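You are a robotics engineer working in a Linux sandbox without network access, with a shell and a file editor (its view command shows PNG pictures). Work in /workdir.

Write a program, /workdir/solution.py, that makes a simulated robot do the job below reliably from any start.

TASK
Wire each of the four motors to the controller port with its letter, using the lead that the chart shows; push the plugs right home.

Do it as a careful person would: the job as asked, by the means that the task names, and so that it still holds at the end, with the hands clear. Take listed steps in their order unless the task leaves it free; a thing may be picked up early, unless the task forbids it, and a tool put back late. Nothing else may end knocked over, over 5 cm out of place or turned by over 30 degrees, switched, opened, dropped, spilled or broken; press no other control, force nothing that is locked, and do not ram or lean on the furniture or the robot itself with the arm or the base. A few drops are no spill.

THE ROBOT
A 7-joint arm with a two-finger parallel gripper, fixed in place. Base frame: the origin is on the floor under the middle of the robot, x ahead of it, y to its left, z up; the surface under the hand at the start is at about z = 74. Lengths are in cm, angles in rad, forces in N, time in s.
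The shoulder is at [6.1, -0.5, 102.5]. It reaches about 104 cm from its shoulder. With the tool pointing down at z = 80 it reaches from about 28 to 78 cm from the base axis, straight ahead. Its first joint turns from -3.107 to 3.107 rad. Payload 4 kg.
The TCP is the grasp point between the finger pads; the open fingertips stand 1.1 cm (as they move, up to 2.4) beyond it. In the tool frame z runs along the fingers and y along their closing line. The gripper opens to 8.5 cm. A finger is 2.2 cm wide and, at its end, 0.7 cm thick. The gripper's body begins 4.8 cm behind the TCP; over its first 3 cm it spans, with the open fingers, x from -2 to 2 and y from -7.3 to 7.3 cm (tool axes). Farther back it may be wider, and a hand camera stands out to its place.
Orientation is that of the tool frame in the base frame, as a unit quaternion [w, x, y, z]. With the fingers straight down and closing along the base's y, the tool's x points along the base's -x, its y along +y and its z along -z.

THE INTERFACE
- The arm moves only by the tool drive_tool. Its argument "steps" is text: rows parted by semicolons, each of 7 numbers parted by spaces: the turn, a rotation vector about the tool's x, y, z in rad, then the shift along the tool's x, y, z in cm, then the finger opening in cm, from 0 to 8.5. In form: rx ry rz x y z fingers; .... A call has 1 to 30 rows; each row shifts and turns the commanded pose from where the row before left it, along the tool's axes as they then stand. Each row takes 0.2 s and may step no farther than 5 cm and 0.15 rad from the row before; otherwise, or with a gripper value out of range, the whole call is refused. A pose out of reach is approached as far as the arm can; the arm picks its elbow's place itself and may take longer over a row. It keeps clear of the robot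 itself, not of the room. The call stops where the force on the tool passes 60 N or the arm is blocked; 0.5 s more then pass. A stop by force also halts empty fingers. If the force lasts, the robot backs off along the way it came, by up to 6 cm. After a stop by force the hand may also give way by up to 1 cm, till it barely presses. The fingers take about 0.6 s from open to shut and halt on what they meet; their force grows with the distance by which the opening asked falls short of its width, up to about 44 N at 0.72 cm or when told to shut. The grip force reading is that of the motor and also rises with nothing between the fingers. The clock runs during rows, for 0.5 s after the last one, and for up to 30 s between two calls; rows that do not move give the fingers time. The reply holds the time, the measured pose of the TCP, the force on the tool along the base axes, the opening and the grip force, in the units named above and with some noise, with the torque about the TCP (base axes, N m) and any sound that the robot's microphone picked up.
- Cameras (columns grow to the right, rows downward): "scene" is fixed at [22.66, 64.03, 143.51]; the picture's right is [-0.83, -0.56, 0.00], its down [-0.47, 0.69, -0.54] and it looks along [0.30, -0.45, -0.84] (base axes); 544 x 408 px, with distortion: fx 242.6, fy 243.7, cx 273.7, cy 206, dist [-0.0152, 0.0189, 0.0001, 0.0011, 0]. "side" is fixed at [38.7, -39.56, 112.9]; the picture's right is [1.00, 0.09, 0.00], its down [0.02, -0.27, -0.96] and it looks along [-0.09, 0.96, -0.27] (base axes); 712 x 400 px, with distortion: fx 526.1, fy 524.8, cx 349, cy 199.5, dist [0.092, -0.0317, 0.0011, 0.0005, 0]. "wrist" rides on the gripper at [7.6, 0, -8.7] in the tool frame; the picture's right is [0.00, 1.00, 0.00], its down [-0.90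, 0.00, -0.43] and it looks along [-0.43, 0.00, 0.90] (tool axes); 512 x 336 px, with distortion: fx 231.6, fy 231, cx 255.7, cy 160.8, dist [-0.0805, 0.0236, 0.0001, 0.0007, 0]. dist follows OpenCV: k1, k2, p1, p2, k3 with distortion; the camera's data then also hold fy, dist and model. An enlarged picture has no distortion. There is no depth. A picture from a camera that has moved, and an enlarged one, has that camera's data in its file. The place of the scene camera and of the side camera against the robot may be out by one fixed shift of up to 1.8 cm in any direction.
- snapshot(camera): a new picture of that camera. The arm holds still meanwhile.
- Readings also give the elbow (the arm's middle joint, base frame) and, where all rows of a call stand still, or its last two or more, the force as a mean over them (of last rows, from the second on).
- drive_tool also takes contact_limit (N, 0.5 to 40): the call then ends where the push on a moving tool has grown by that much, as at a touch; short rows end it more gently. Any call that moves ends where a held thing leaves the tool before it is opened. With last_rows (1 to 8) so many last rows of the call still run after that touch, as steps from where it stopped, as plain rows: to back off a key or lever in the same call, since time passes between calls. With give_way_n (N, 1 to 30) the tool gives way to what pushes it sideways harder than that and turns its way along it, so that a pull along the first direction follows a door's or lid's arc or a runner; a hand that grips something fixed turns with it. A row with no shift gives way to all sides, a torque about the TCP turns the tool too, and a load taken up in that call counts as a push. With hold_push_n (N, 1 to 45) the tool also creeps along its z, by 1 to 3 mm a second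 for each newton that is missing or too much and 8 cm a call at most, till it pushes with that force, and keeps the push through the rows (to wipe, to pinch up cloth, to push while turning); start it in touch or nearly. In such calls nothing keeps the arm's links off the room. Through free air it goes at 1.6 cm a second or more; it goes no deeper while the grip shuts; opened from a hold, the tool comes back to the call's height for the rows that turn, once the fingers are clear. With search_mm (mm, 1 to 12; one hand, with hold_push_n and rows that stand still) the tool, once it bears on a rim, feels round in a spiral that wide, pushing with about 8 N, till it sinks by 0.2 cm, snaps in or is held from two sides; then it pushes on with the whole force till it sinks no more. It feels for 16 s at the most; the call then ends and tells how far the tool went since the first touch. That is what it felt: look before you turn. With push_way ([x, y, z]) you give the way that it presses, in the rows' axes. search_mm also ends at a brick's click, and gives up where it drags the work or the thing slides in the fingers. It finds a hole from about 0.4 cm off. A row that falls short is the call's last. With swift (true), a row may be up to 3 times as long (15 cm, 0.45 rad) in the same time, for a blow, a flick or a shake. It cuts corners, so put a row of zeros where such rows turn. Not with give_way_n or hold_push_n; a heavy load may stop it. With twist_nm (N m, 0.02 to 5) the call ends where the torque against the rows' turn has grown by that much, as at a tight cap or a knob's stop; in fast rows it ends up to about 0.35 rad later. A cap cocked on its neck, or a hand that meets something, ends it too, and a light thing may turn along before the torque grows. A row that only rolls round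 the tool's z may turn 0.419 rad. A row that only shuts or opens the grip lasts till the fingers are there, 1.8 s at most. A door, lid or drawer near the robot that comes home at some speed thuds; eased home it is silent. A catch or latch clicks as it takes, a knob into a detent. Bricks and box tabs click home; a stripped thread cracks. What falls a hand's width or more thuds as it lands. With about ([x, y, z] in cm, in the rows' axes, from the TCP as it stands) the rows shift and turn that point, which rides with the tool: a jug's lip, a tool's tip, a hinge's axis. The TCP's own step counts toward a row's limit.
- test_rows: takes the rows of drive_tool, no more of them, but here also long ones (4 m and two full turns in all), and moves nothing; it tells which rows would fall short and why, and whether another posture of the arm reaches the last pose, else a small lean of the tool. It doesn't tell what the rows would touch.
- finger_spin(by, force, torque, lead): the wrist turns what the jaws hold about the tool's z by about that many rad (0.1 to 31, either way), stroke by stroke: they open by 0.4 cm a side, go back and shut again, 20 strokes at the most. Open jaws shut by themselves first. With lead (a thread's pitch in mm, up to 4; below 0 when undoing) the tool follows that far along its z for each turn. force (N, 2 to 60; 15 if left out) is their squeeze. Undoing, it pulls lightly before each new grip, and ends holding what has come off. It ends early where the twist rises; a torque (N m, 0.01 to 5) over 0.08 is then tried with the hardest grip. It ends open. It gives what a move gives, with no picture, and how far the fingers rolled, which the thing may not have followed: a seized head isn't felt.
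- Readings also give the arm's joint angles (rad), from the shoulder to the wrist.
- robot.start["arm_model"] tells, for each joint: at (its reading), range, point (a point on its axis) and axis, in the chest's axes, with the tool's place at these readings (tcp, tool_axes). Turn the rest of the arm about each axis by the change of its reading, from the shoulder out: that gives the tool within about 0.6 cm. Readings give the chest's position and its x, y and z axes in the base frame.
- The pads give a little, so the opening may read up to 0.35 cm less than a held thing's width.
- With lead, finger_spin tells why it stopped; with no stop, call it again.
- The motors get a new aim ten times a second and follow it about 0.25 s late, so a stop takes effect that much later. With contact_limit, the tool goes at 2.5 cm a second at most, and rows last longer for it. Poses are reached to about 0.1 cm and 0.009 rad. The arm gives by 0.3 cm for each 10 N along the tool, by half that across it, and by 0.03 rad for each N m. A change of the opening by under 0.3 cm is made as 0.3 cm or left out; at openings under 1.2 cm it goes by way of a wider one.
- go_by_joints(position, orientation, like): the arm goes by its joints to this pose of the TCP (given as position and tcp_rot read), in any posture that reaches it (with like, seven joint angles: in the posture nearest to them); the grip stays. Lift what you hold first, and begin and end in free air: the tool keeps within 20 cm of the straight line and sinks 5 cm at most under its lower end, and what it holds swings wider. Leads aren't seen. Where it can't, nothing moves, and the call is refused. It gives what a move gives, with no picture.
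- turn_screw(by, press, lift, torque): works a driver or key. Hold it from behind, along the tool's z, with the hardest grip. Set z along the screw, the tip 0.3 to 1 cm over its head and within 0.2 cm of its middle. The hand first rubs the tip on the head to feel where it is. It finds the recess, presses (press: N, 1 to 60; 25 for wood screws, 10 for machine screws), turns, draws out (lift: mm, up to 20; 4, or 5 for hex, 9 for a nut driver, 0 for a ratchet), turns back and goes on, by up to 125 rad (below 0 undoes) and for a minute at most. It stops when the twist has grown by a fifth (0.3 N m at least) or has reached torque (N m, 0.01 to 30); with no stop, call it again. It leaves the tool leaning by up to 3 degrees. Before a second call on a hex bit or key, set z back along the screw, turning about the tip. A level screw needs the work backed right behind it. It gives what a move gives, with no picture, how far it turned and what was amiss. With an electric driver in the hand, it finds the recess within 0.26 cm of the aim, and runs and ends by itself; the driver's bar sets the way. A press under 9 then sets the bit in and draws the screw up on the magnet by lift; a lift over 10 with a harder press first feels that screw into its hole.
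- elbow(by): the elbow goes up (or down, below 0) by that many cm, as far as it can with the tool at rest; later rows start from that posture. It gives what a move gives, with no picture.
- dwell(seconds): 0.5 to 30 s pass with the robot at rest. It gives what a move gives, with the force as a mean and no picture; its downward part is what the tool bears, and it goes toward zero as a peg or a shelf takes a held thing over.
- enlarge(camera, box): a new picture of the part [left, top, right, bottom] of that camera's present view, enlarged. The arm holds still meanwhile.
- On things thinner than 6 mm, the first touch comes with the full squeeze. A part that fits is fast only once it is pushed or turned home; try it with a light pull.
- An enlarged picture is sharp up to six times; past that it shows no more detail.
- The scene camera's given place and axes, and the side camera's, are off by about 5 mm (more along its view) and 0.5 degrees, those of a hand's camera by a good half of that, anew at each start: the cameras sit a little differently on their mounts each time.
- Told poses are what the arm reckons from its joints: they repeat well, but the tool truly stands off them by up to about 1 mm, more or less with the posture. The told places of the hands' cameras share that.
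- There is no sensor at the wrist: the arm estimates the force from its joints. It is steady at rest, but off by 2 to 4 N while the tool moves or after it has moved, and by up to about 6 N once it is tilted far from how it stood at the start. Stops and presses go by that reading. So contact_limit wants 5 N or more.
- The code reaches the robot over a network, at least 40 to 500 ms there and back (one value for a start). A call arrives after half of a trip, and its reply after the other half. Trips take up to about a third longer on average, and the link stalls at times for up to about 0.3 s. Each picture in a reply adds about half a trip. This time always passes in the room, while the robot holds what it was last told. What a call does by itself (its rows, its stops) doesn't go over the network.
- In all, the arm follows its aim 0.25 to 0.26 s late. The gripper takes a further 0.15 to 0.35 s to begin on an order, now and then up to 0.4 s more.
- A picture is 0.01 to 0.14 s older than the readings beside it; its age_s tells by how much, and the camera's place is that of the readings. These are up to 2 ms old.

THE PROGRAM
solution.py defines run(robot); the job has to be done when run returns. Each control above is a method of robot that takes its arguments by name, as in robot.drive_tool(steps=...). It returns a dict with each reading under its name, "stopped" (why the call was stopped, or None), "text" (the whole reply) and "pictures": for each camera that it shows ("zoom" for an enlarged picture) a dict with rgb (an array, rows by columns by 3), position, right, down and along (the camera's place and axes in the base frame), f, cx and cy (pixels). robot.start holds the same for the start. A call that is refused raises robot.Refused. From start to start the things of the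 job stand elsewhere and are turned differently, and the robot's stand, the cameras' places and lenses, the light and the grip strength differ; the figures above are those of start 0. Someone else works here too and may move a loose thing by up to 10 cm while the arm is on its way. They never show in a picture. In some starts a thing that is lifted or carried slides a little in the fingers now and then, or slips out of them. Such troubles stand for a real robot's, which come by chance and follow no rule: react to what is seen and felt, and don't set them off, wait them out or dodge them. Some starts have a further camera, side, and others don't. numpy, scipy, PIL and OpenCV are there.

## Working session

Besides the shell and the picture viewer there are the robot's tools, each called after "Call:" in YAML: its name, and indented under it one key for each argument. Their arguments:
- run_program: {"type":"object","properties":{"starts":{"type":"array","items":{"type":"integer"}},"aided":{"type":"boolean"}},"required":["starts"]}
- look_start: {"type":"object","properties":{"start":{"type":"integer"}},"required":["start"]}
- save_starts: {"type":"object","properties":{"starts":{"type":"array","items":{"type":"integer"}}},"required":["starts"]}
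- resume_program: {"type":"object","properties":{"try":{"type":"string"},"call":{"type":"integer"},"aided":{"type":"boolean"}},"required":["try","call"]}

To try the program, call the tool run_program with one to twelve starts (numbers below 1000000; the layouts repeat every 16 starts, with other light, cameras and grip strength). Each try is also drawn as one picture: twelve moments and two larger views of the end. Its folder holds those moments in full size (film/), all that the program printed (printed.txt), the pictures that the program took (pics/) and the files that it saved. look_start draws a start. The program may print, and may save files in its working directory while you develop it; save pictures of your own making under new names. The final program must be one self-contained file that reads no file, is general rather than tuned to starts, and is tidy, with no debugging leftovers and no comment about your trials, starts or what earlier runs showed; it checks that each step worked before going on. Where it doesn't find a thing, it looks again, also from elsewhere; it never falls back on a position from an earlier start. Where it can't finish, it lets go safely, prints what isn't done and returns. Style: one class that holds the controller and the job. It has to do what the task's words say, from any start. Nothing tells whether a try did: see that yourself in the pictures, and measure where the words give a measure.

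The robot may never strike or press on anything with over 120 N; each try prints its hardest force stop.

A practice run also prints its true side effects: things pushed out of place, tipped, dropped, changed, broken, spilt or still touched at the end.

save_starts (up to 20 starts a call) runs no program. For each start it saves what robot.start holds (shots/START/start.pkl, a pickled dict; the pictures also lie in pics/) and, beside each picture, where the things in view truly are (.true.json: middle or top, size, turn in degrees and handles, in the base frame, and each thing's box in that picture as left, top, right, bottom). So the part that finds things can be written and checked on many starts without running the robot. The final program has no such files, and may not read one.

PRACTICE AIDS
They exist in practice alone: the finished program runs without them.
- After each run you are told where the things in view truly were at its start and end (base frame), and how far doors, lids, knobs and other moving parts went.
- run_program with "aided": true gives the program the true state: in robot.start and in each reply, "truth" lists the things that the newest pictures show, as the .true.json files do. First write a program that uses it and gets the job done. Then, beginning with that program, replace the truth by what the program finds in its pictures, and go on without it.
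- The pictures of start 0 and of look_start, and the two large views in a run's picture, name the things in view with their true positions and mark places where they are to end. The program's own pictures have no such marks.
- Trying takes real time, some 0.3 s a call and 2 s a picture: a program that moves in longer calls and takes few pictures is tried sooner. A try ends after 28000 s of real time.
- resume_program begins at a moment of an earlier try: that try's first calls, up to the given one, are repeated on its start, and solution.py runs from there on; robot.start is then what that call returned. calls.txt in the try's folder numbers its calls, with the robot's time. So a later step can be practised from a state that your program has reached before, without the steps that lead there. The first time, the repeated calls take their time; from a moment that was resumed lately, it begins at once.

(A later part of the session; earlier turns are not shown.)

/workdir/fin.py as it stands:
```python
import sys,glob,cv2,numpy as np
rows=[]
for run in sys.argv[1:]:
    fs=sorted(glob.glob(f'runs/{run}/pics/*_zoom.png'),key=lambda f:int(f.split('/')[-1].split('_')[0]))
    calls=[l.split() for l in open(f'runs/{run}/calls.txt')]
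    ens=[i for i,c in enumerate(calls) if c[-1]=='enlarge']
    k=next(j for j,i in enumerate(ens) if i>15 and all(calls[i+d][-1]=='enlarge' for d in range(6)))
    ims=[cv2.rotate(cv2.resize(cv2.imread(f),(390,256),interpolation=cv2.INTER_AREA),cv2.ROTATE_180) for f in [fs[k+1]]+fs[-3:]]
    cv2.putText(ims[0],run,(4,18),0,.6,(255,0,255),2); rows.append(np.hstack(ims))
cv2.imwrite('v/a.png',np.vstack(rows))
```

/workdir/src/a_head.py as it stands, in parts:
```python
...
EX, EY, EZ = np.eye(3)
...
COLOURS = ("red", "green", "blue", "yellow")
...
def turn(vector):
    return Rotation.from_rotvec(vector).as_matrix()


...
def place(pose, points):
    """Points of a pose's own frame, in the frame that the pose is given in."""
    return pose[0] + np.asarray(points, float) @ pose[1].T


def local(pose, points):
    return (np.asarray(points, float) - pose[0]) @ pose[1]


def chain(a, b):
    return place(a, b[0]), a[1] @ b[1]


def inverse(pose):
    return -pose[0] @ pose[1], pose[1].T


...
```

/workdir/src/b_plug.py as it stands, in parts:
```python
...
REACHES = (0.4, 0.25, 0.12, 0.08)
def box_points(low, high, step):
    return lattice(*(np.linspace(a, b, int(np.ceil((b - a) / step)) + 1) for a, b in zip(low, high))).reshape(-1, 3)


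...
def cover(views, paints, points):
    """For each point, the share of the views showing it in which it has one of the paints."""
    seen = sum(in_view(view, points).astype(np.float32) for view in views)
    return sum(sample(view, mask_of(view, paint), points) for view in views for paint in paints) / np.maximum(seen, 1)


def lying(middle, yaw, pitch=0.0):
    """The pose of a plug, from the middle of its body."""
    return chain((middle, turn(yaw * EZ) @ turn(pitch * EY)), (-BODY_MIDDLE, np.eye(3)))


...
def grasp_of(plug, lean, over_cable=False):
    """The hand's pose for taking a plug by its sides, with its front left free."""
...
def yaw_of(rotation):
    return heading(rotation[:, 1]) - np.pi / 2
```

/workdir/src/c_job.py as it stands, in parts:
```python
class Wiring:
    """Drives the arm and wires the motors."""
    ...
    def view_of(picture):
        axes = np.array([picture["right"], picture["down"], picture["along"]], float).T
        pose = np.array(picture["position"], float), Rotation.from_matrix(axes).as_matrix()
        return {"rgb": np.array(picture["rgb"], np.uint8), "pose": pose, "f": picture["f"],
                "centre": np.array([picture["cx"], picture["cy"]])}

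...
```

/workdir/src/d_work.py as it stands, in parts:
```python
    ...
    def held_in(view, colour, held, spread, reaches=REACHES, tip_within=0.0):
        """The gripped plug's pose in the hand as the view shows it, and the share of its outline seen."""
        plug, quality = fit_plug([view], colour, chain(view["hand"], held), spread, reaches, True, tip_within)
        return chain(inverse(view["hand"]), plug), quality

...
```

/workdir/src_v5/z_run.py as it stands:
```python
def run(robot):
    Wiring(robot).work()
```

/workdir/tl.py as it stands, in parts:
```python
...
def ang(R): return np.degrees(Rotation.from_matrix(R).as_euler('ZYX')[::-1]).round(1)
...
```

View /workdir/v/a.png

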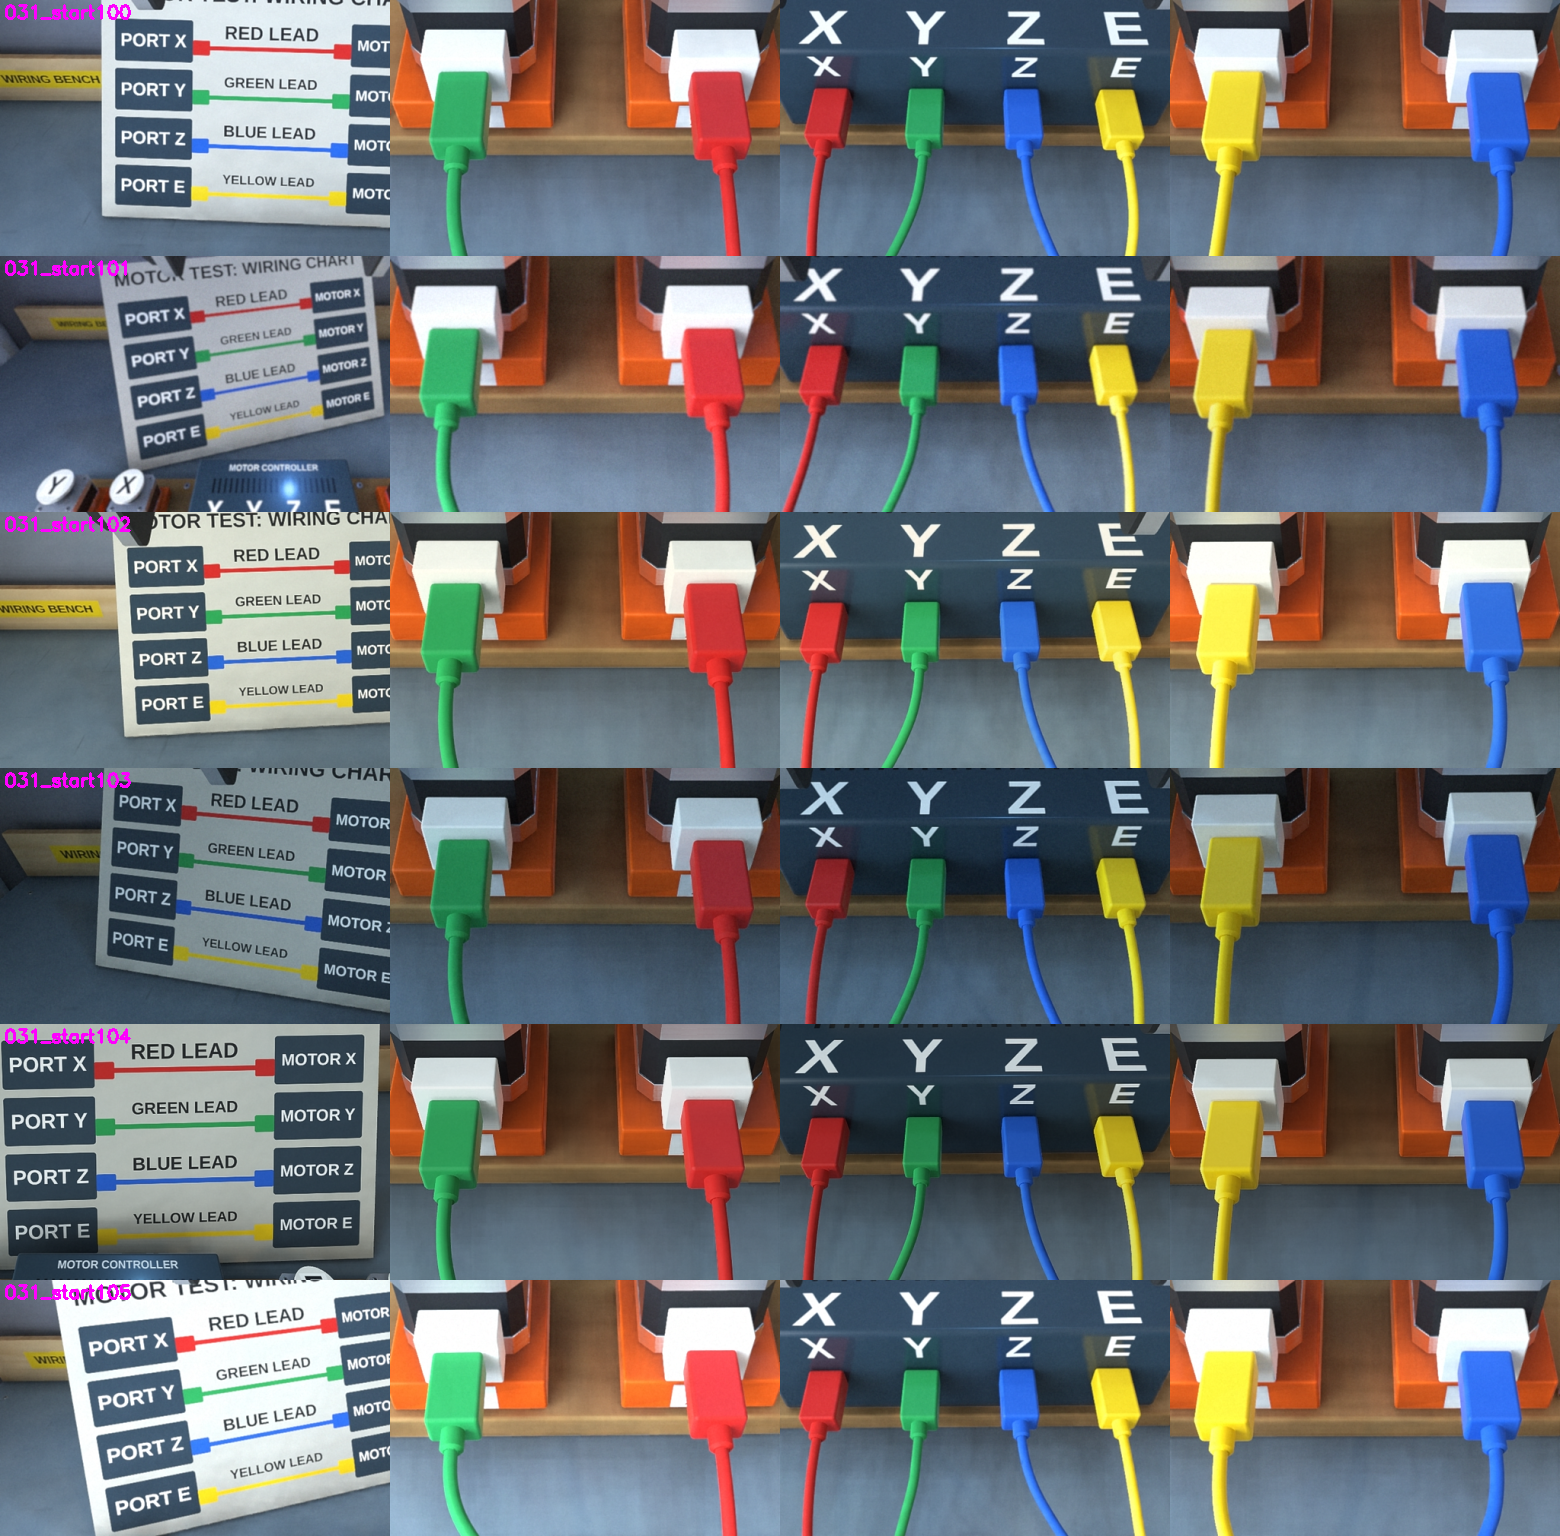

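Call:
run_program:
  starts: [106,107,108,109,110,111,112,113,114,115]

```text
start 106: the program ran to its end; ended at 528 s after 336 calls; force stops 0; side effects: none; picture: runs/032_start106/film.png
truly, at the start (base frame, cm): blue lead middle [23.2, 54.0, 74.3]; blue plug middle [25.1, 65.2, 74.6], turned -38.0 degrees; blue plug middle [33.7, 58.4, 74.6], turned -38.0 degrees; red lead middle [42.0, 36.0, 74.3]; red plug middle [41.2, 47.1, 74.6], turned -31.0 degrees; red plug middle [51.7, 42.5, 74.6], turned -26.0 degrees; green lead middle [38.0, 32.8, 74.4]; green plug middle [45.4, 41.4, 74.6], turned -71.0 degrees; green plug middle [49.1, 31.1, 74.6], turned -65.0 degrees; yellow lead middle [74.9, 9.5, 74.3]; yellow plug middle [74.4, 20.9, 74.6], turned -27.0 degrees; yellow plug middle [84.2, 15.9, 74.6], turned -27.0 degrees
truly, at the end (base frame, cm): blue lead middle [59.1, 27.6, 76.7]; blue plug middle [57.2, 41.4, 78.0], turned -44.0 degrees; blue plug middle [73.0, 25.6, 78.0], turned -45.0 degrees; red lead middle [40.5, 44.4, 76.1]; red plug middle [44.0, 54.6, 78.0], turned -45.0 degrees; red plug middle [51.0, 47.6, 78.0], turned -45.0 degrees; green lead middle [40.2, 46.4, 76.5]; green plug middle [38.3, 60.2, 78.0], turned -44.0 degrees; green plug middle [54.1, 44.5, 78.0], turned -46.0 degrees; yellow lead middle [57.0, 27.8, 76.0]; yellow plug middle [60.3, 38.3, 78.0], turned -45.0 degrees; yellow plug middle [67.3, 31.2, 78.0], turned -45.0 degrees; wiring chart middle [67.5, 64.8, 87.3], turned -29.0 degrees

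start 107: the program ran to its end; ended at 481 s after 278 calls; force stops 0; side effects: none; picture: runs/032_start107/film.png
truly, at the start (base frame, cm): blue lead middle [7.5, 63.9, 74.3]; blue plug middle [16.2, 71.2, 74.6], turned -79.0 degrees; blue plug middle [18.3, 60.4, 74.6], turned -79.0 degrees; red lead middle [26.3, 42.9, 74.3]; red plug middle [28.2, 54.1, 74.6], turned -39.0 degrees; red plug middle [36.8, 47.2, 74.6], turned -39.0 degrees; green lead middle [41.4, 30.7, 74.3]; green plug middle [39.2, 41.2, 74.6], turned -12.0 degrees; green plug middle [49.9, 38.9, 74.6], turned -12.0 degrees; yellow lead middle [39.6, 12.8, 74.2]; yellow plug middle [42.3, 23.8, 74.6], turned -43.0 degrees; yellow plug middle [50.4, 16.3, 74.6], turned -43.0 degrees; wiring chart middle [61.8, 64.1, 87.3], turned -36.0 degrees
truly, at the end (base frame, cm): blue lead middle [44.9, 34.7, 76.6]; blue plug middle [43.1, 48.4, 78.0], turned -44.0 degrees; blue plug middle [58.8, 32.7, 78.0], turned -45.0 degrees; red lead middle [26.5, 51.4, 76.0]; red plug middle [29.8, 61.7, 78.0], turned -45.0 degrees; red plug middle [36.8, 54.7, 78.0], turned -45.0 degrees; green lead middle [25.8, 53.8, 76.7]; green plug middle [24.2, 67.3, 78.0], turned -45.0 degrees; green plug middle [39.9, 51.6, 78.0], turned -45.0 degrees; yellow lead middle [43.2, 34.7, 76.0]; yellow plug middle [46.2, 45.3, 78.0], turned -45.0 degrees; yellow plug middle [53.2, 38.3, 78.0], turned -44.0 degrees; wiring chart middle [61.8, 64.1, 87.3], turned -36.0 degrees

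start 108: the program ran to its end; ended at 586 s after 344 calls; force stops 0; side effects: none; picture: runs/032_start108/film.png
truly, at the start (base frame, cm): blue lead middle [29.2, 49.6, 74.3]; blue plug middle [25.1, 60.1, 74.6], turned -7.0 degrees; blue plug middle [36.0, 58.7, 74.6], turned -7.0 degrees; red lead middle [27.4, 40.5, 74.5]; red plug middle [36.5, 47.3, 74.6], turned -82.0 degrees; red plug middle [37.9, 36.3, 74.6], turned -83.0 degrees; green lead middle [36.5, 32.8, 74.3]; green plug middle [39.9, 43.7, 74.6], turned -47.0 degrees; green plug middle [47.4, 35.7, 74.6], turned -47.0 degrees; yellow lead middle [57.6, 23.1, 74.3]; yellow plug middle [54.8, 34.1, 74.6], turned -15.0 degrees; yellow plug middle [65.5, 31.3, 74.6], turned -15.0 degrees
truly, at the end (base frame, cm): blue lead middle [48.4, 38.2, 76.6]; blue plug middle [46.6, 52.0, 78.0], turned -45.0 degrees; blue plug middle [62.4, 36.2, 78.0], turned -45.0 degrees; red lead middle [30.0, 54.9, 76.0]; red plug middle [33.4, 65.2, 78.0], turned -45.0 degrees; red plug middle [40.4, 58.2, 78.0], turned -45.0 degrees; green lead middle [29.6, 57.0, 76.7]; green plug middle [27.7, 70.8, 78.0], turned -44.0 degrees; green plug middle [43.5, 55.1, 78.0], turned -45.0 degrees; yellow lead middle [46.4, 38.5, 76.0]; yellow plug middle [49.7, 48.9, 78.0], turned -45.0 degrees; yellow plug middle [56.7, 41.8, 78.0], turned -45.0 degrees; wiring chart middle [52.2, 74.4, 87.3], turned -41.0 degrees

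start 109: the program ran to its end; ended at 454 s after 276 calls; force stops 0; side effects: none; picture: runs/032_start109/film.png
truly, at the start (base frame, cm): blue lead middle [14.1, 45.3, 74.4]; blue plug middle [12.0, 56.6, 74.6], turned -15.0 degrees; blue plug middle [22.1, 52.9, 74.6], turned -17.0 degrees; red lead middle [21.3, 38.3, 74.4]; red plug middle [28.1, 46.7, 74.6], turned -70.0 degrees; red plug middle [32.9, 37.2, 74.6], turned -70.0 degrees; green lead middle [37.2, 29.5, 74.3]; green plug middle [38.6, 40.8, 74.6], turned -36.0 degrees; green plug middle [47.5, 34.3, 74.6], turned -36.0 degrees; yellow lead middle [53.6, 11.2, 74.3]; yellow plug middle [52.1, 22.5, 74.6], turned -21.0 degrees; yellow plug middle [62.3, 18.5, 74.6], turned -21.0 degrees
truly, at the end (base frame, cm): blue lead middle [45.2, 27.3, 76.6]; blue plug middle [43.1, 41.4, 78.0], turned -45.0 degrees; blue plug middle [58.8, 25.6, 78.0], turned -45.0 degrees; red lead middle [26.1, 44.7, 76.1]; red plug middle [29.8, 54.6, 78.0], turned -46.0 degrees; red plug middle [36.8, 47.6, 78.0], turned -45.0 degrees; green lead middle [26.1, 46.3, 76.9]; green plug middle [24.2, 60.2, 78.0], turned -44.0 degrees; green plug middle [39.9, 44.5, 78.0], turned -45.0 degrees; yellow lead middle [43.0, 27.7, 75.9]; yellow plug middle [46.2, 38.2, 78.0], turned -45.0 degrees; yellow plug middle [53.2, 31.2, 78.0], turned -45.0 degrees; wiring chart middle [63.9, 58.7, 87.3], turned -52.0 degrees

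start 110: the program ran to its end; ended at 557 s after 339 calls; force stops 0; side effects: none; picture: runs/032_start110/film.png
truly, at the start (base frame, cm): blue lead middle [6.6, 62.8, 74.3]; blue plug middle [14.9, 70.5, 74.6], turned -76.0 degrees; blue plug middle [17.6, 59.8, 74.6], turned -76.0 degrees; red lead middle [26.8, 33.6, 74.4]; red plug middle [26.0, 45.0, 74.6], turned -24.0 degrees; red plug middle [35.9, 40.3, 74.6], turned -25.0 degrees; green lead middle [35.4, 35.6, 74.3]; green plug middle [36.2, 46.9, 74.6], turned -33.0 degrees; green plug middle [45.4, 40.9, 74.6], turned -33.0 degrees; yellow lead middle [43.7, 15.5, 74.3]; yellow plug middle [43.6, 26.8, 74.6], turned -29.0 degrees; yellow plug middle [53.2, 21.6, 74.6], turned -29.0 degrees
truly, at the end (base frame, cm): blue lead middle [41.4, 38.2, 76.6]; blue plug middle [39.5, 52.0, 78.0], turned -44.0 degrees; blue plug middle [55.3, 36.2, 78.0], turned -45.0 degrees; red lead middle [23.0, 54.8, 76.0]; red plug middle [26.3, 65.2, 78.0], turned -45.0 degrees; red plug middle [33.3, 58.2, 78.0], turned -45.0 degrees; green lead middle [22.6, 57.1, 76.2]; green plug middle [20.6, 70.9, 78.0], turned -45.0 degrees; green plug middle [36.4, 55.1, 78.0], turned -45.0 degrees; yellow lead middle [39.3, 38.5, 76.0]; yellow plug middle [42.6, 48.9, 78.0], turned -45.0 degrees; yellow plug middle [49.6, 41.9, 78.0], turned -45.0 degrees; wiring chart middle [50.0, 78.5, 87.3], turned -36.0 degrees

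start 111: the program ran to its end; ended at 632 s after 358 calls; force stops 0; side effects: none; picture: runs/032_start111/film.png
truly, at the start (base frame, cm): blue lead middle [22.6, 43.1, 74.4]; blue plug middle [23.7, 54.3, 74.6], turned -34.0 degrees; blue plug middle [32.8, 48.2, 74.6], turned -34.0 degrees; red lead middle [29.3, 39.7, 74.3]; red plug middle [27.7, 50.9, 74.6], turned -21.0 degrees; red plug middle [37.9, 47.0, 74.6], turned -21.0 degrees; green lead middle [43.0, 29.2, 74.3]; green plug middle [42.3, 40.5, 74.6], turned -25.0 degrees; green plug middle [52.2, 35.8, 74.6], turned -25.0 degrees; yellow lead middle [56.7, 14.0, 74.3]; yellow plug middle [61.5, 24.3, 74.6], turned -54.0 degrees; yellow plug middle [67.9, 15.4, 74.6], turned -54.0 degrees
truly, at the end (base frame, cm): blue lead middle [48.6, 31.1, 76.3]; blue plug middle [46.6, 44.9, 78.0], turned -45.0 degrees; blue plug middle [62.4, 29.1, 78.0], turned -45.0 degrees; red lead middle [30.0, 47.8, 76.0]; red plug middle [33.4, 58.1, 78.0], turned -45.0 degrees; red plug middle [40.4, 51.1, 78.0], turned -45.0 degrees; green lead middle [29.6, 50.0, 76.2]; green plug middle [27.7, 63.8, 78.0], turned -45.0 degrees; green plug middle [43.4, 47.9, 78.0], turned -45.0 degrees; yellow lead middle [48.3, 30.7, 76.2]; yellow plug middle [49.7, 41.8, 78.0], turned -45.0 degrees; yellow plug middle [56.7, 34.8, 78.0], turned -45.0 degrees; wiring chart middle [58.0, 70.7, 87.3], turned -36.0 degrees

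start 112: the program ran to its end; ended at 636 s after 328 calls; force stops 0; side effects: none; picture: runs/032_start112/film.png
truly, at the start (base frame, cm): blue lead middle [25.1, 50.5, 74.3]; blue plug middle [23.8, 61.8, 74.6], turned -22.0 degrees; blue plug middle [34.0, 57.5, 74.6], turned -23.0 degrees; red lead middle [25.0, 43.7, 74.4]; red plug middle [25.3, 55.0, 74.6], turned -28.0 degrees; red plug middle [33.4, 50.4, 74.6], turned -24.0 degrees; green lead middle [36.3, 31.1, 74.3]; green plug middle [37.6, 42.4, 74.6], turned -35.0 degrees; green plug middle [46.6, 36.1, 74.6], turned -35.0 degrees; yellow lead middle [49.3, 30.0, 74.3]; yellow plug middle [57.5, 38.2, 74.6], turned -76.0 degrees; yellow plug middle [60.2, 27.6, 74.6], turned -76.0 degrees
truly, at the end (base frame, cm): blue lead middle [48.6, 38.1, 76.6]; blue plug middle [46.6, 52.0, 78.0], turned -44.0 degrees; blue plug middle [62.4, 36.2, 78.0], turned -45.0 degrees; red lead middle [30.0, 54.8, 76.0]; red plug middle [33.4, 65.2, 78.0], turned -45.0 degrees; red plug middle [40.4, 58.2, 78.0], turned -45.0 degrees; green lead middle [29.6, 57.0, 76.7]; green plug middle [27.7, 70.8, 78.0], turned -44.0 degrees; green plug middle [43.5, 55.1, 78.0], turned -45.0 degrees; yellow lead middle [46.7, 38.2, 76.0]; yellow plug middle [49.7, 48.9, 78.0], turned -45.0 degrees; yellow plug middle [56.7, 41.8, 78.0], turned -45.0 degrees; wiring chart middle [57.3, 68.0, 87.3], turned -45.0 degrees

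start 113: the program ran to its end; ended at 587 s after 280 calls; force stops 0; side effects: none; picture: runs/032_start113/film.png
truly, at the start (base frame, cm): blue lead middle [16.5, 64.6, 74.3]; blue plug middle [25.6, 71.4, 74.6], turned -82.0 degrees; blue plug middle [27.1, 60.5, 74.6], turned -82.0 degrees; red lead middle [37.9, 39.0, 74.3]; red plug middle [34.8, 50.0, 74.6], turned -14.0 degrees; red plug middle [45.5, 47.4, 74.6], turned -14.0 degrees; green lead middle [42.7, 24.5, 74.3]; green plug middle [46.3, 35.2, 74.6], turned -48.0 degrees; green plug middle [53.7, 27.1, 74.6], turned -48.0 degrees; yellow lead middle [61.4, 7.2, 74.3]; yellow plug middle [58.0, 18.0, 74.6], turned -11.0 degrees; yellow plug middle [68.8, 15.9, 74.6], turned -11.0 degrees
truly, at the end (base frame, cm): blue lead middle [55.5, 31.1, 76.7]; blue plug middle [53.7, 44.9, 78.0], turned -44.0 degrees; blue plug middle [69.4, 29.1, 78.0], turned -45.0 degrees; red lead middle [37.1, 47.8, 76.0]; red plug middle [40.4, 58.1, 78.0], turned -45.0 degrees; red plug middle [47.5, 51.1, 78.0], turned -45.0 degrees; green lead middle [36.7, 49.9, 76.7]; green plug middle [34.8, 63.8, 78.0], turned -44.0 degrees; green plug middle [50.6, 48.0, 78.0], turned -45.0 degrees; yellow lead middle [53.5, 31.4, 76.0]; yellow plug middle [56.8, 41.8, 78.0], turned -45.0 degrees; yellow plug middle [63.8, 34.8, 78.0], turned -45.0 degrees; wiring chart middle [75.5, 56.0, 87.3], turned -49.0 degrees

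start 114: the program ran to its end; ended at 650 s after 324 calls; force stops 0; side effects: none; picture: runs/032_start114/film.png
truly, at the start (base frame, cm): blue lead middle [29.8, 40.5, 74.4]; blue plug middle [35.2, 50.9, 74.6], turned -57.0 degrees; blue plug middle [41.6, 40.0, 74.6], turned -63.0 degrees; red lead middle [39.2, 33.4, 74.3]; red plug middle [37.5, 44.9, 74.6], turned -20.0 degrees; red plug middle [47.9, 40.6, 74.6], turned -22.0 degrees; green lead middle [47.5, 18.8, 74.4]; green plug middle [49.4, 30.0, 74.6], turned -39.0 degrees; green plug middle [58.0, 23.1, 74.6], turned -39.0 degrees; yellow lead middle [54.0, 18.7, 74.3]; yellow plug middle [57.1, 29.7, 74.6], turned -45.0 degrees; yellow plug middle [64.9, 21.9, 74.6], turned -45.0 degrees
truly, at the end (base frame, cm): blue lead middle [55.7, 24.0, 76.3]; blue plug middle [53.7, 37.8, 78.0], turned -44.0 degrees; blue plug middle [69.4, 22.0, 78.0], turned -45.0 degrees; red lead middle [37.1, 40.7, 76.0]; red plug middle [40.5, 51.0, 78.0], turned -45.0 degrees; red plug middle [47.5, 44.0, 78.0], turned -45.0 degrees; green lead middle [36.8, 42.8, 76.7]; green plug middle [34.8, 56.7, 78.0], turned -44.0 degrees; green plug middle [50.6, 40.9, 78.0], turned -45.0 degrees; yellow lead middle [55.5, 23.5, 76.2]; yellow plug middle [56.8, 34.7, 78.0], turned -45.0 degrees; yellow plug middle [63.8, 27.7, 78.0], turned -44.0 degrees; wiring chart middle [66.1, 54.6, 87.3], turned -47.0 degrees

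start 115: the program ran to its end; ended at 564 s after 325 calls; force stops 0; side effects: none; picture: runs/032_start115/film.png
truly, at the start (base frame, cm): blue lead middle [24.9, 35.7, 74.3]; blue plug middle [25.7, 47.0, 74.6], turned -33.0 degrees; blue plug middle [34.9, 41.0, 74.6], turned -33.0 degrees; red lead middle [31.4, 43.4, 74.5]; red plug middle [31.7, 55.2, 74.6], turned -35.0 degrees; red plug middle [40.7, 48.9, 74.6], turned -35.0 degrees; green lead middle [45.9, 27.2, 74.3]; green plug middle [49.5, 37.9, 74.6], turned -48.0 degrees; green plug middle [56.9, 29.8, 74.6], turned -48.0 degrees; yellow lead middle [52.4, 12.3, 74.3]; yellow plug middle [54.7, 23.5, 74.6], turned -41.0 degrees; yellow plug middle [63.0, 16.3, 74.6], turned -41.0 degrees
truly, at the end (base frame, cm): blue lead middle [52.1, 27.6, 76.3]; blue plug middle [50.1, 41.4, 78.0], turned -45.0 degrees; blue plug middle [65.9, 25.6, 78.0], turned -45.0 degrees; red lead middle [34.1, 43.7, 76.1]; red plug middle [36.9, 54.6, 78.0], turned -46.0 degrees; red plug middle [43.9, 47.6, 78.0], turned -45.0 degrees; green lead middle [33.2, 46.5, 76.2]; green plug middle [31.2, 60.2, 78.0], turned -45.0 degrees; green plug middle [47.0, 44.5, 78.0], turned -45.0 degrees; yellow lead middle [51.9, 27.1, 76.2]; yellow plug middle [53.2, 38.3, 78.0], turned -45.0 degrees; yellow plug middle [60.2, 31.2, 78.0], turned -45.0 degrees; wiring chart middle [57.3, 68.2, 87.3], turned -40.0 degrees
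```

```bash
cd /workdir && cp solution.py solution_ok16.py && cat runs/032_start*/printed.txt | wc -c && python3 fin.py 032_start106 032_start107 032_start108 032_start109 032_start110 && cp v/a.png v/b.png && python3 fin.py 032_start111 032_start112 032_start113 032_start114 032_start115 && python3 - <<'E'
import cv2,numpy as np,glob
ims=[]
for f in sorted(glob.glob('/workdir/runs/03[12]_start*/film.png')):
    im=cv2.imread(f)[600:,655:1265]; im=cv2.resize(im,(400,262),interpolation=cv2.INTER_AREA); cv2.putText(im,f.split('start')[1][:3],(4,18),0,.6,(0,0,255),2); ims.append(im)
cv2.imwrite('/workdir/v/c.png',np.vstack([np.hstack(ims[i:i+4]) for i in range(0,16,4)]))
E
echo ok
```

```text
0
ok
```

View /workdir/v/b.png

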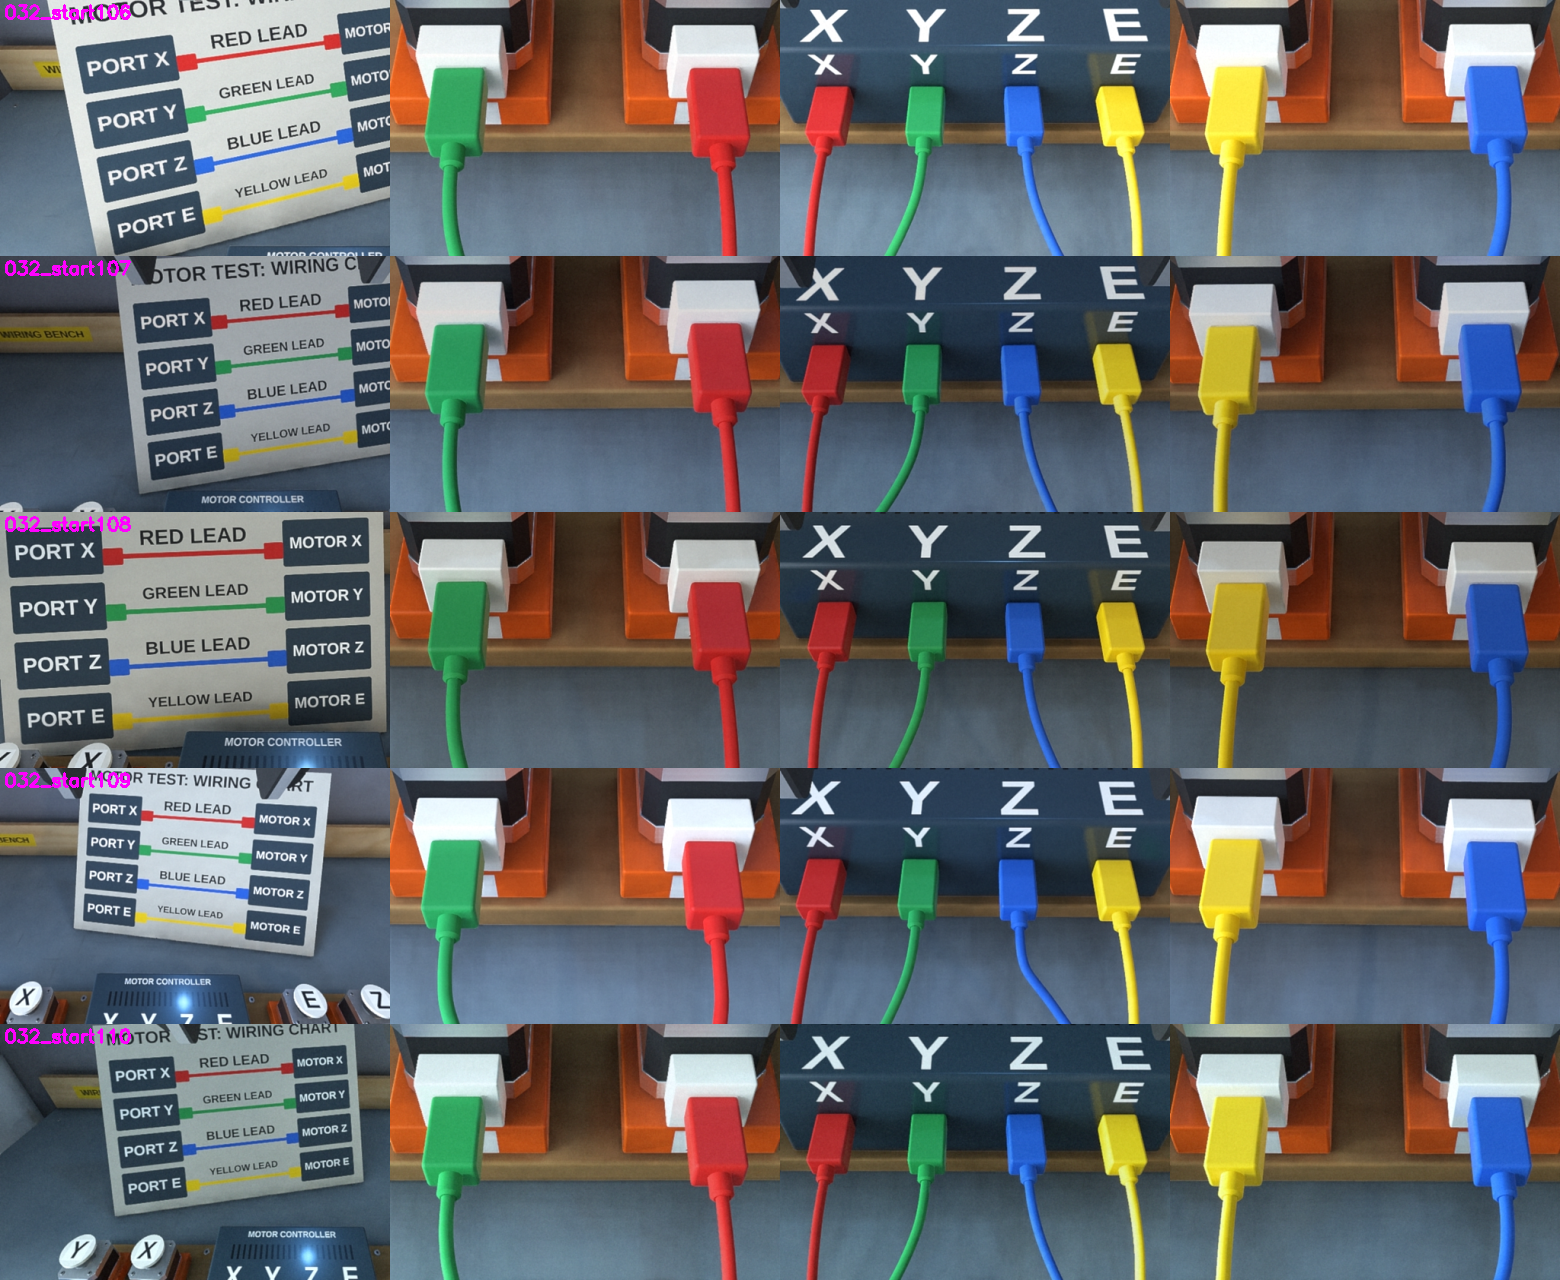

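View /workdir/v/a.png

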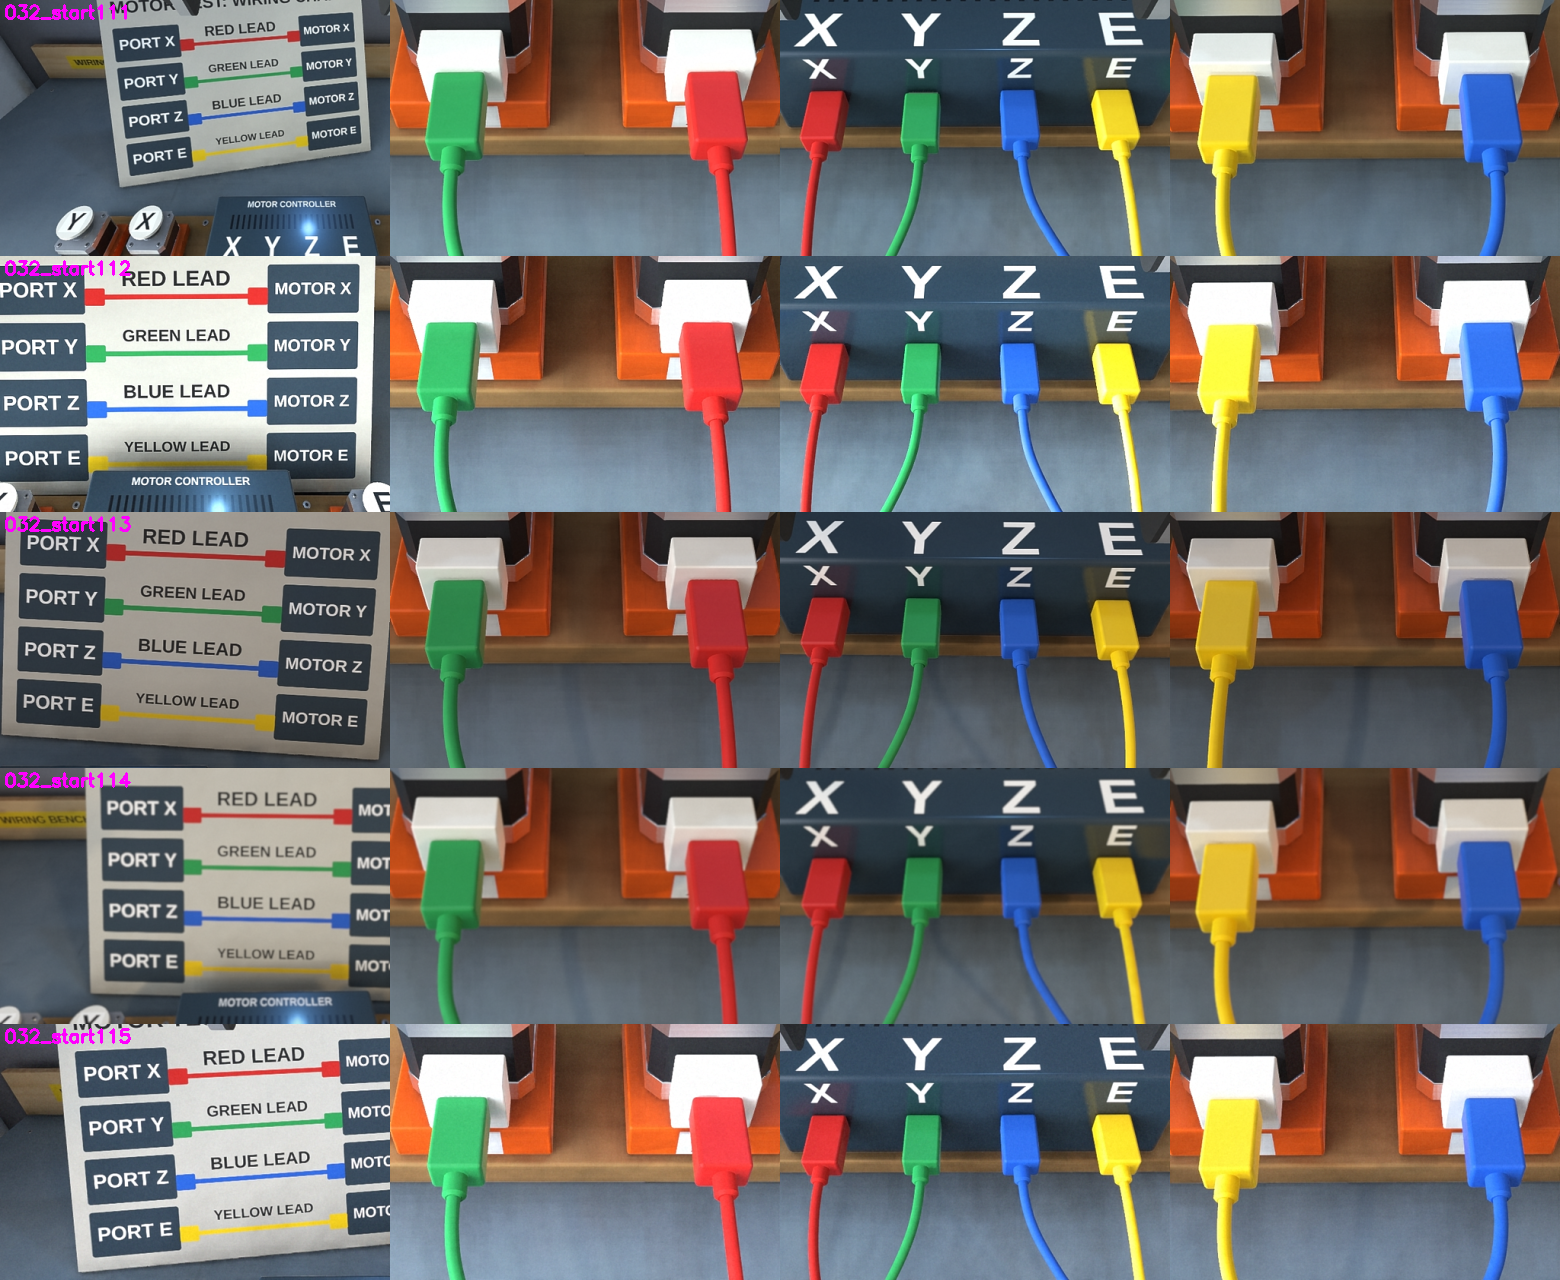

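View /workdir/v/c.png

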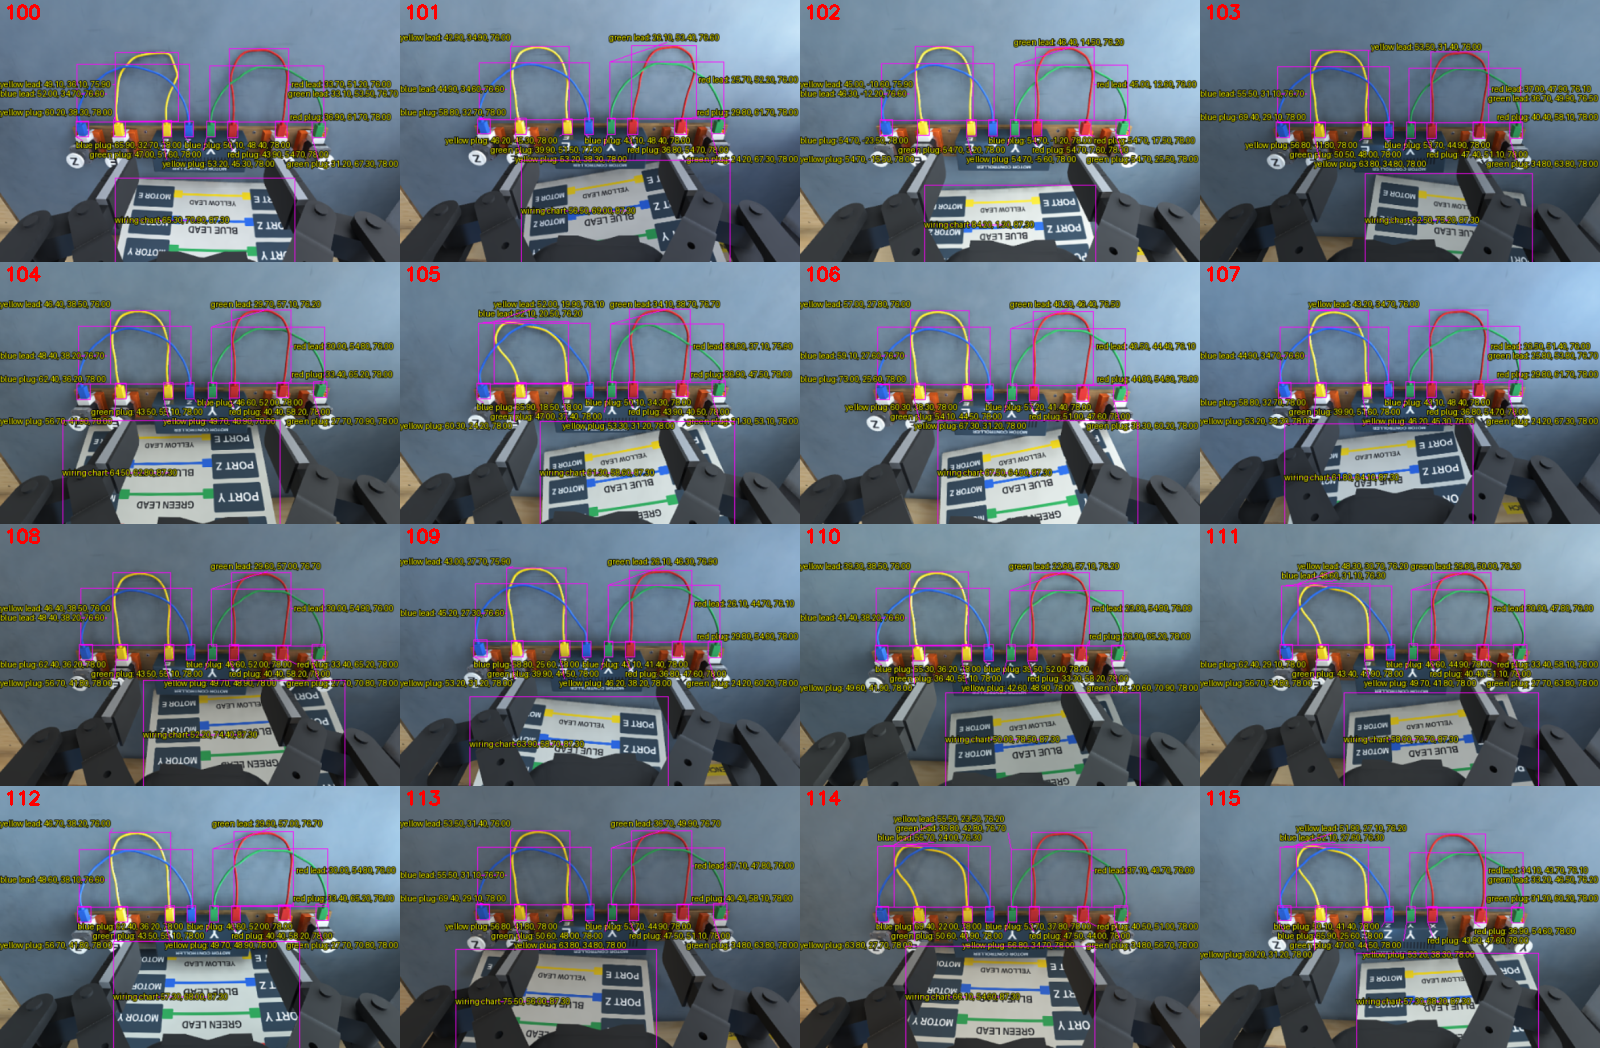

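```bash
cd /workdir && cat runs/032_start106/pics/$(ls runs/032_start106/pics | grep json | sed -n 30p) | head -c 700; echo; cat > aud.py <<'E'
import json,sys
exec(open('tl.py').read())
CAM=(np.array([7.6,0,-8.7]),Rotation.from_matrix(np.array([[0,1,0],[-.9,0,-.43],[-.43,0,.9]]).T).as_matrix())
def load(f):
    j=json.load(open(f)); j['rgb']=cv2.imread(f[:-4]+'png')[...,::-1]; v=Wiring.view_of(j); v['hand']=chain(v['pose'],inverse(CAM)); v['n']=int(f.split('/')[-1].split('_')[0]); return v
def audit(run):
    fs=sorted(glob.glob(f'runs/{run}/pics/*_zoom.json'),key=lambda f:int(f.split('/')[-1].split('_')[0]))
    out=''; held=None; notes=[]; k=0; last=''
    for f in fs[18:]:
        v=load(f); z=v['hand'][0][2]-74
        if z>24: c='S' if v['f']<480 else ''
        elif z>7.2: c='m' if last in 'Sm' or z<15 else 'I'
        elif z<4.5: c='T'
        else: c='p'
        if c=='T':
            lean=np.arcsin(v['hand'][1][:,2]@turn(yaw_of(v['hand'][1])*EZ)[:,0]); pl=lying(np.array([0,0,74.6]),0); g=chain(inverse(grasp_of(pl,lean)),pl)
            pts=place(chain(v['hand'],g),box_points([-2.2,-.4,.6],[-.6,.4,.6],.2)); col=max(COLOURS,key=lambda c:cover([v],[c],pts).mean())
            held,q=Wiring.held_in(v,col,g,(.3,.4,.2,.002,.015,.005),tip_within=.15); c=' '+col[0].upper(); k=0
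        if c=='p':
            k+=1
            if k%2 and held is not None:
                h,q=Wiring.held_in(v,col,held,(.2,.02,.2,.002,.1,.002),(.7,*REACHES)); h0,q0=Wiring.held_in(v,col,held,(.02,.02,.005,.002,.005,.002),(.08,))
                if q>q0+.08 or max(q,q0)<.4: notes.append((v['n'],col,round(q,2),round(q0,2),local(held,h[0]).round(2).tolist(),float(ang(held[1].T@h[1])[1]))); c='s'
        if c and not(c==last and c in 'mS'): out+=c
        if c: last=c.strip()
    print(run[4:],out.replace('Sm ',' ').replace('pp','+'),notes)
for r in sys.argv[1:]: audit(r)
E
python3 aud.py $(cd runs; ls -d 03[12]_*)
```

```text
{"position": [30.79, 52.69, 86.68], "right": [-0.7072, 0.707, -0.0073], "down": [0.5384, 0.5451, 0.6426], "along": [0.4583, 0.4505, -0.7661], "f": 1202.2, "cx": 275.6, "cy": -63.5, "age_s": 0.084}
start100  R+ R+ G+ G+ Y+SmSm Y+ B+ B+III []
start101  B R+ R+ G+ G+sp Y+ Y+ B+ B+m [(202, 'green', 0.67, 0.37, [0.08, 0.01, 0.09], -0.1)]
start102  R+ R+ G+ G+ Y+ Y+ B+spspsps B+ B+III [(278, 'blue', 0.78, 0.7, [-0.24, -0.01, 0.15], -4.7), (286, 'blue', 0.78, 0.7, [-0.29, -0.01, 0.22], -7.0), (295, 'blue', 0.79, 0.69, [-0.32, -0.0, 0.16], -5.4), (302, 'blue', 0.82, 0.6, [-0.5, -0.01, 0.35], -13.9)]
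start103  Y+ Y+ G+ G+ R+SmSm R+ B+ B+Im []
start104  B B R+ R+ G++++ G+ Y+ Y+ B+ BspIII [(380, 'blue', 0.65, 0.3, [0.16, 0.02, 0.19], -0.7)]
start105  B B R++ R+ G+ G+ Y+ Ysps Y+ B+ B+III [(291, 'yellow', 0.78, 0.7, [0.09, -0.0, -0.13], 9.0), (298, 'yellow', 0.81, 0.72, [0.06, -0.0, 0.01], 6.1)]
start106  G+ G+ R+ Y+ Y+SmSmSm R+ B+ B+III []
start107  R+ R+ G+ G+ Y+ Y+ Bsp B+m [(272, 'blue', 0.82, 0.74, [-0.01, 0.01, 0.07], -4.3)]
start108  B B R+ R+ G+ G+ Y+Sm Y+ B+ B+III []
start109  Rsp R+ G+ G+ Y+ Y+ Bsp B+m [(64, 'red', 0.88, 0.63, [0.03, -0.0, -0.19], 4.6), (269, 'blue', 0.79, 0.6, [-0.03, -0.0, -0.14], 4.1)]
start110  B B R+ R++ G+ G+ Y+ Y+ B+ B+III []
start111  BSm R+ R+ B G+ G+ Y+ Y+ B+ B+Im []
start112  B B R+ R+ G+ G+ Y+ Y+ B+ B+III []
start113  R+ R+ G++ G+ Y+ Y+ B+ B+III []
start114  B B R+ R+ G+ G+ Y+ Y+ B+ B+III []
start115  B B R+ R+ G+ G+ Y+ Y+ B+ B+m []
```

```bash
cd /workdir && cat > aud2.py <<'E'
import sys
exec(open('aud.py').read().split('def audit')[0])
run,a,b,cols=sys.argv[1],*map(int,sys.argv[2:5])
ims=[]
for f in sorted(glob.glob(f'runs/{run}/pics/*_zoom.json'),key=lambda f:int(f.split('/')[-1].split('_')[0])):
    n=int(f.split('/')[-1].split('_')[0])
    if a<=n<=b:
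        v=load(f); z=v['hand'][0][2]-74
        if z<float(sys.argv[5]) :
            im=cv2.resize(bgr(v),(320,210),interpolation=cv2.INTER_AREA); cv2.putText(im,'%d z%.2f'%(n,z),(4,16),0,.5,(255,0,255),2); ims.append(im)
ims+=[ims[0]*0]*(-len(ims)%cols)
cv2.imwrite(sys.argv[6],np.vstack([np.hstack(ims[i:i+cols]) for i in range(0,len(ims),cols)])); print(len(ims))
E
python3 aud2.py 031_start102 255 320 5 7.2 v/a.png; python3 aud2.py 031_start104 150 215 5 7.2 v/b.png; python3 aud2.py 031_start105 275 330 5 7.2 v/c.png; python3 -c "
import cv2,numpy as np
cv2.imwrite('v/a.png',np.vstack([cv2.imread('v/%s.png'%c) for c in 'abc']))"
```

```text
10
10
10
```

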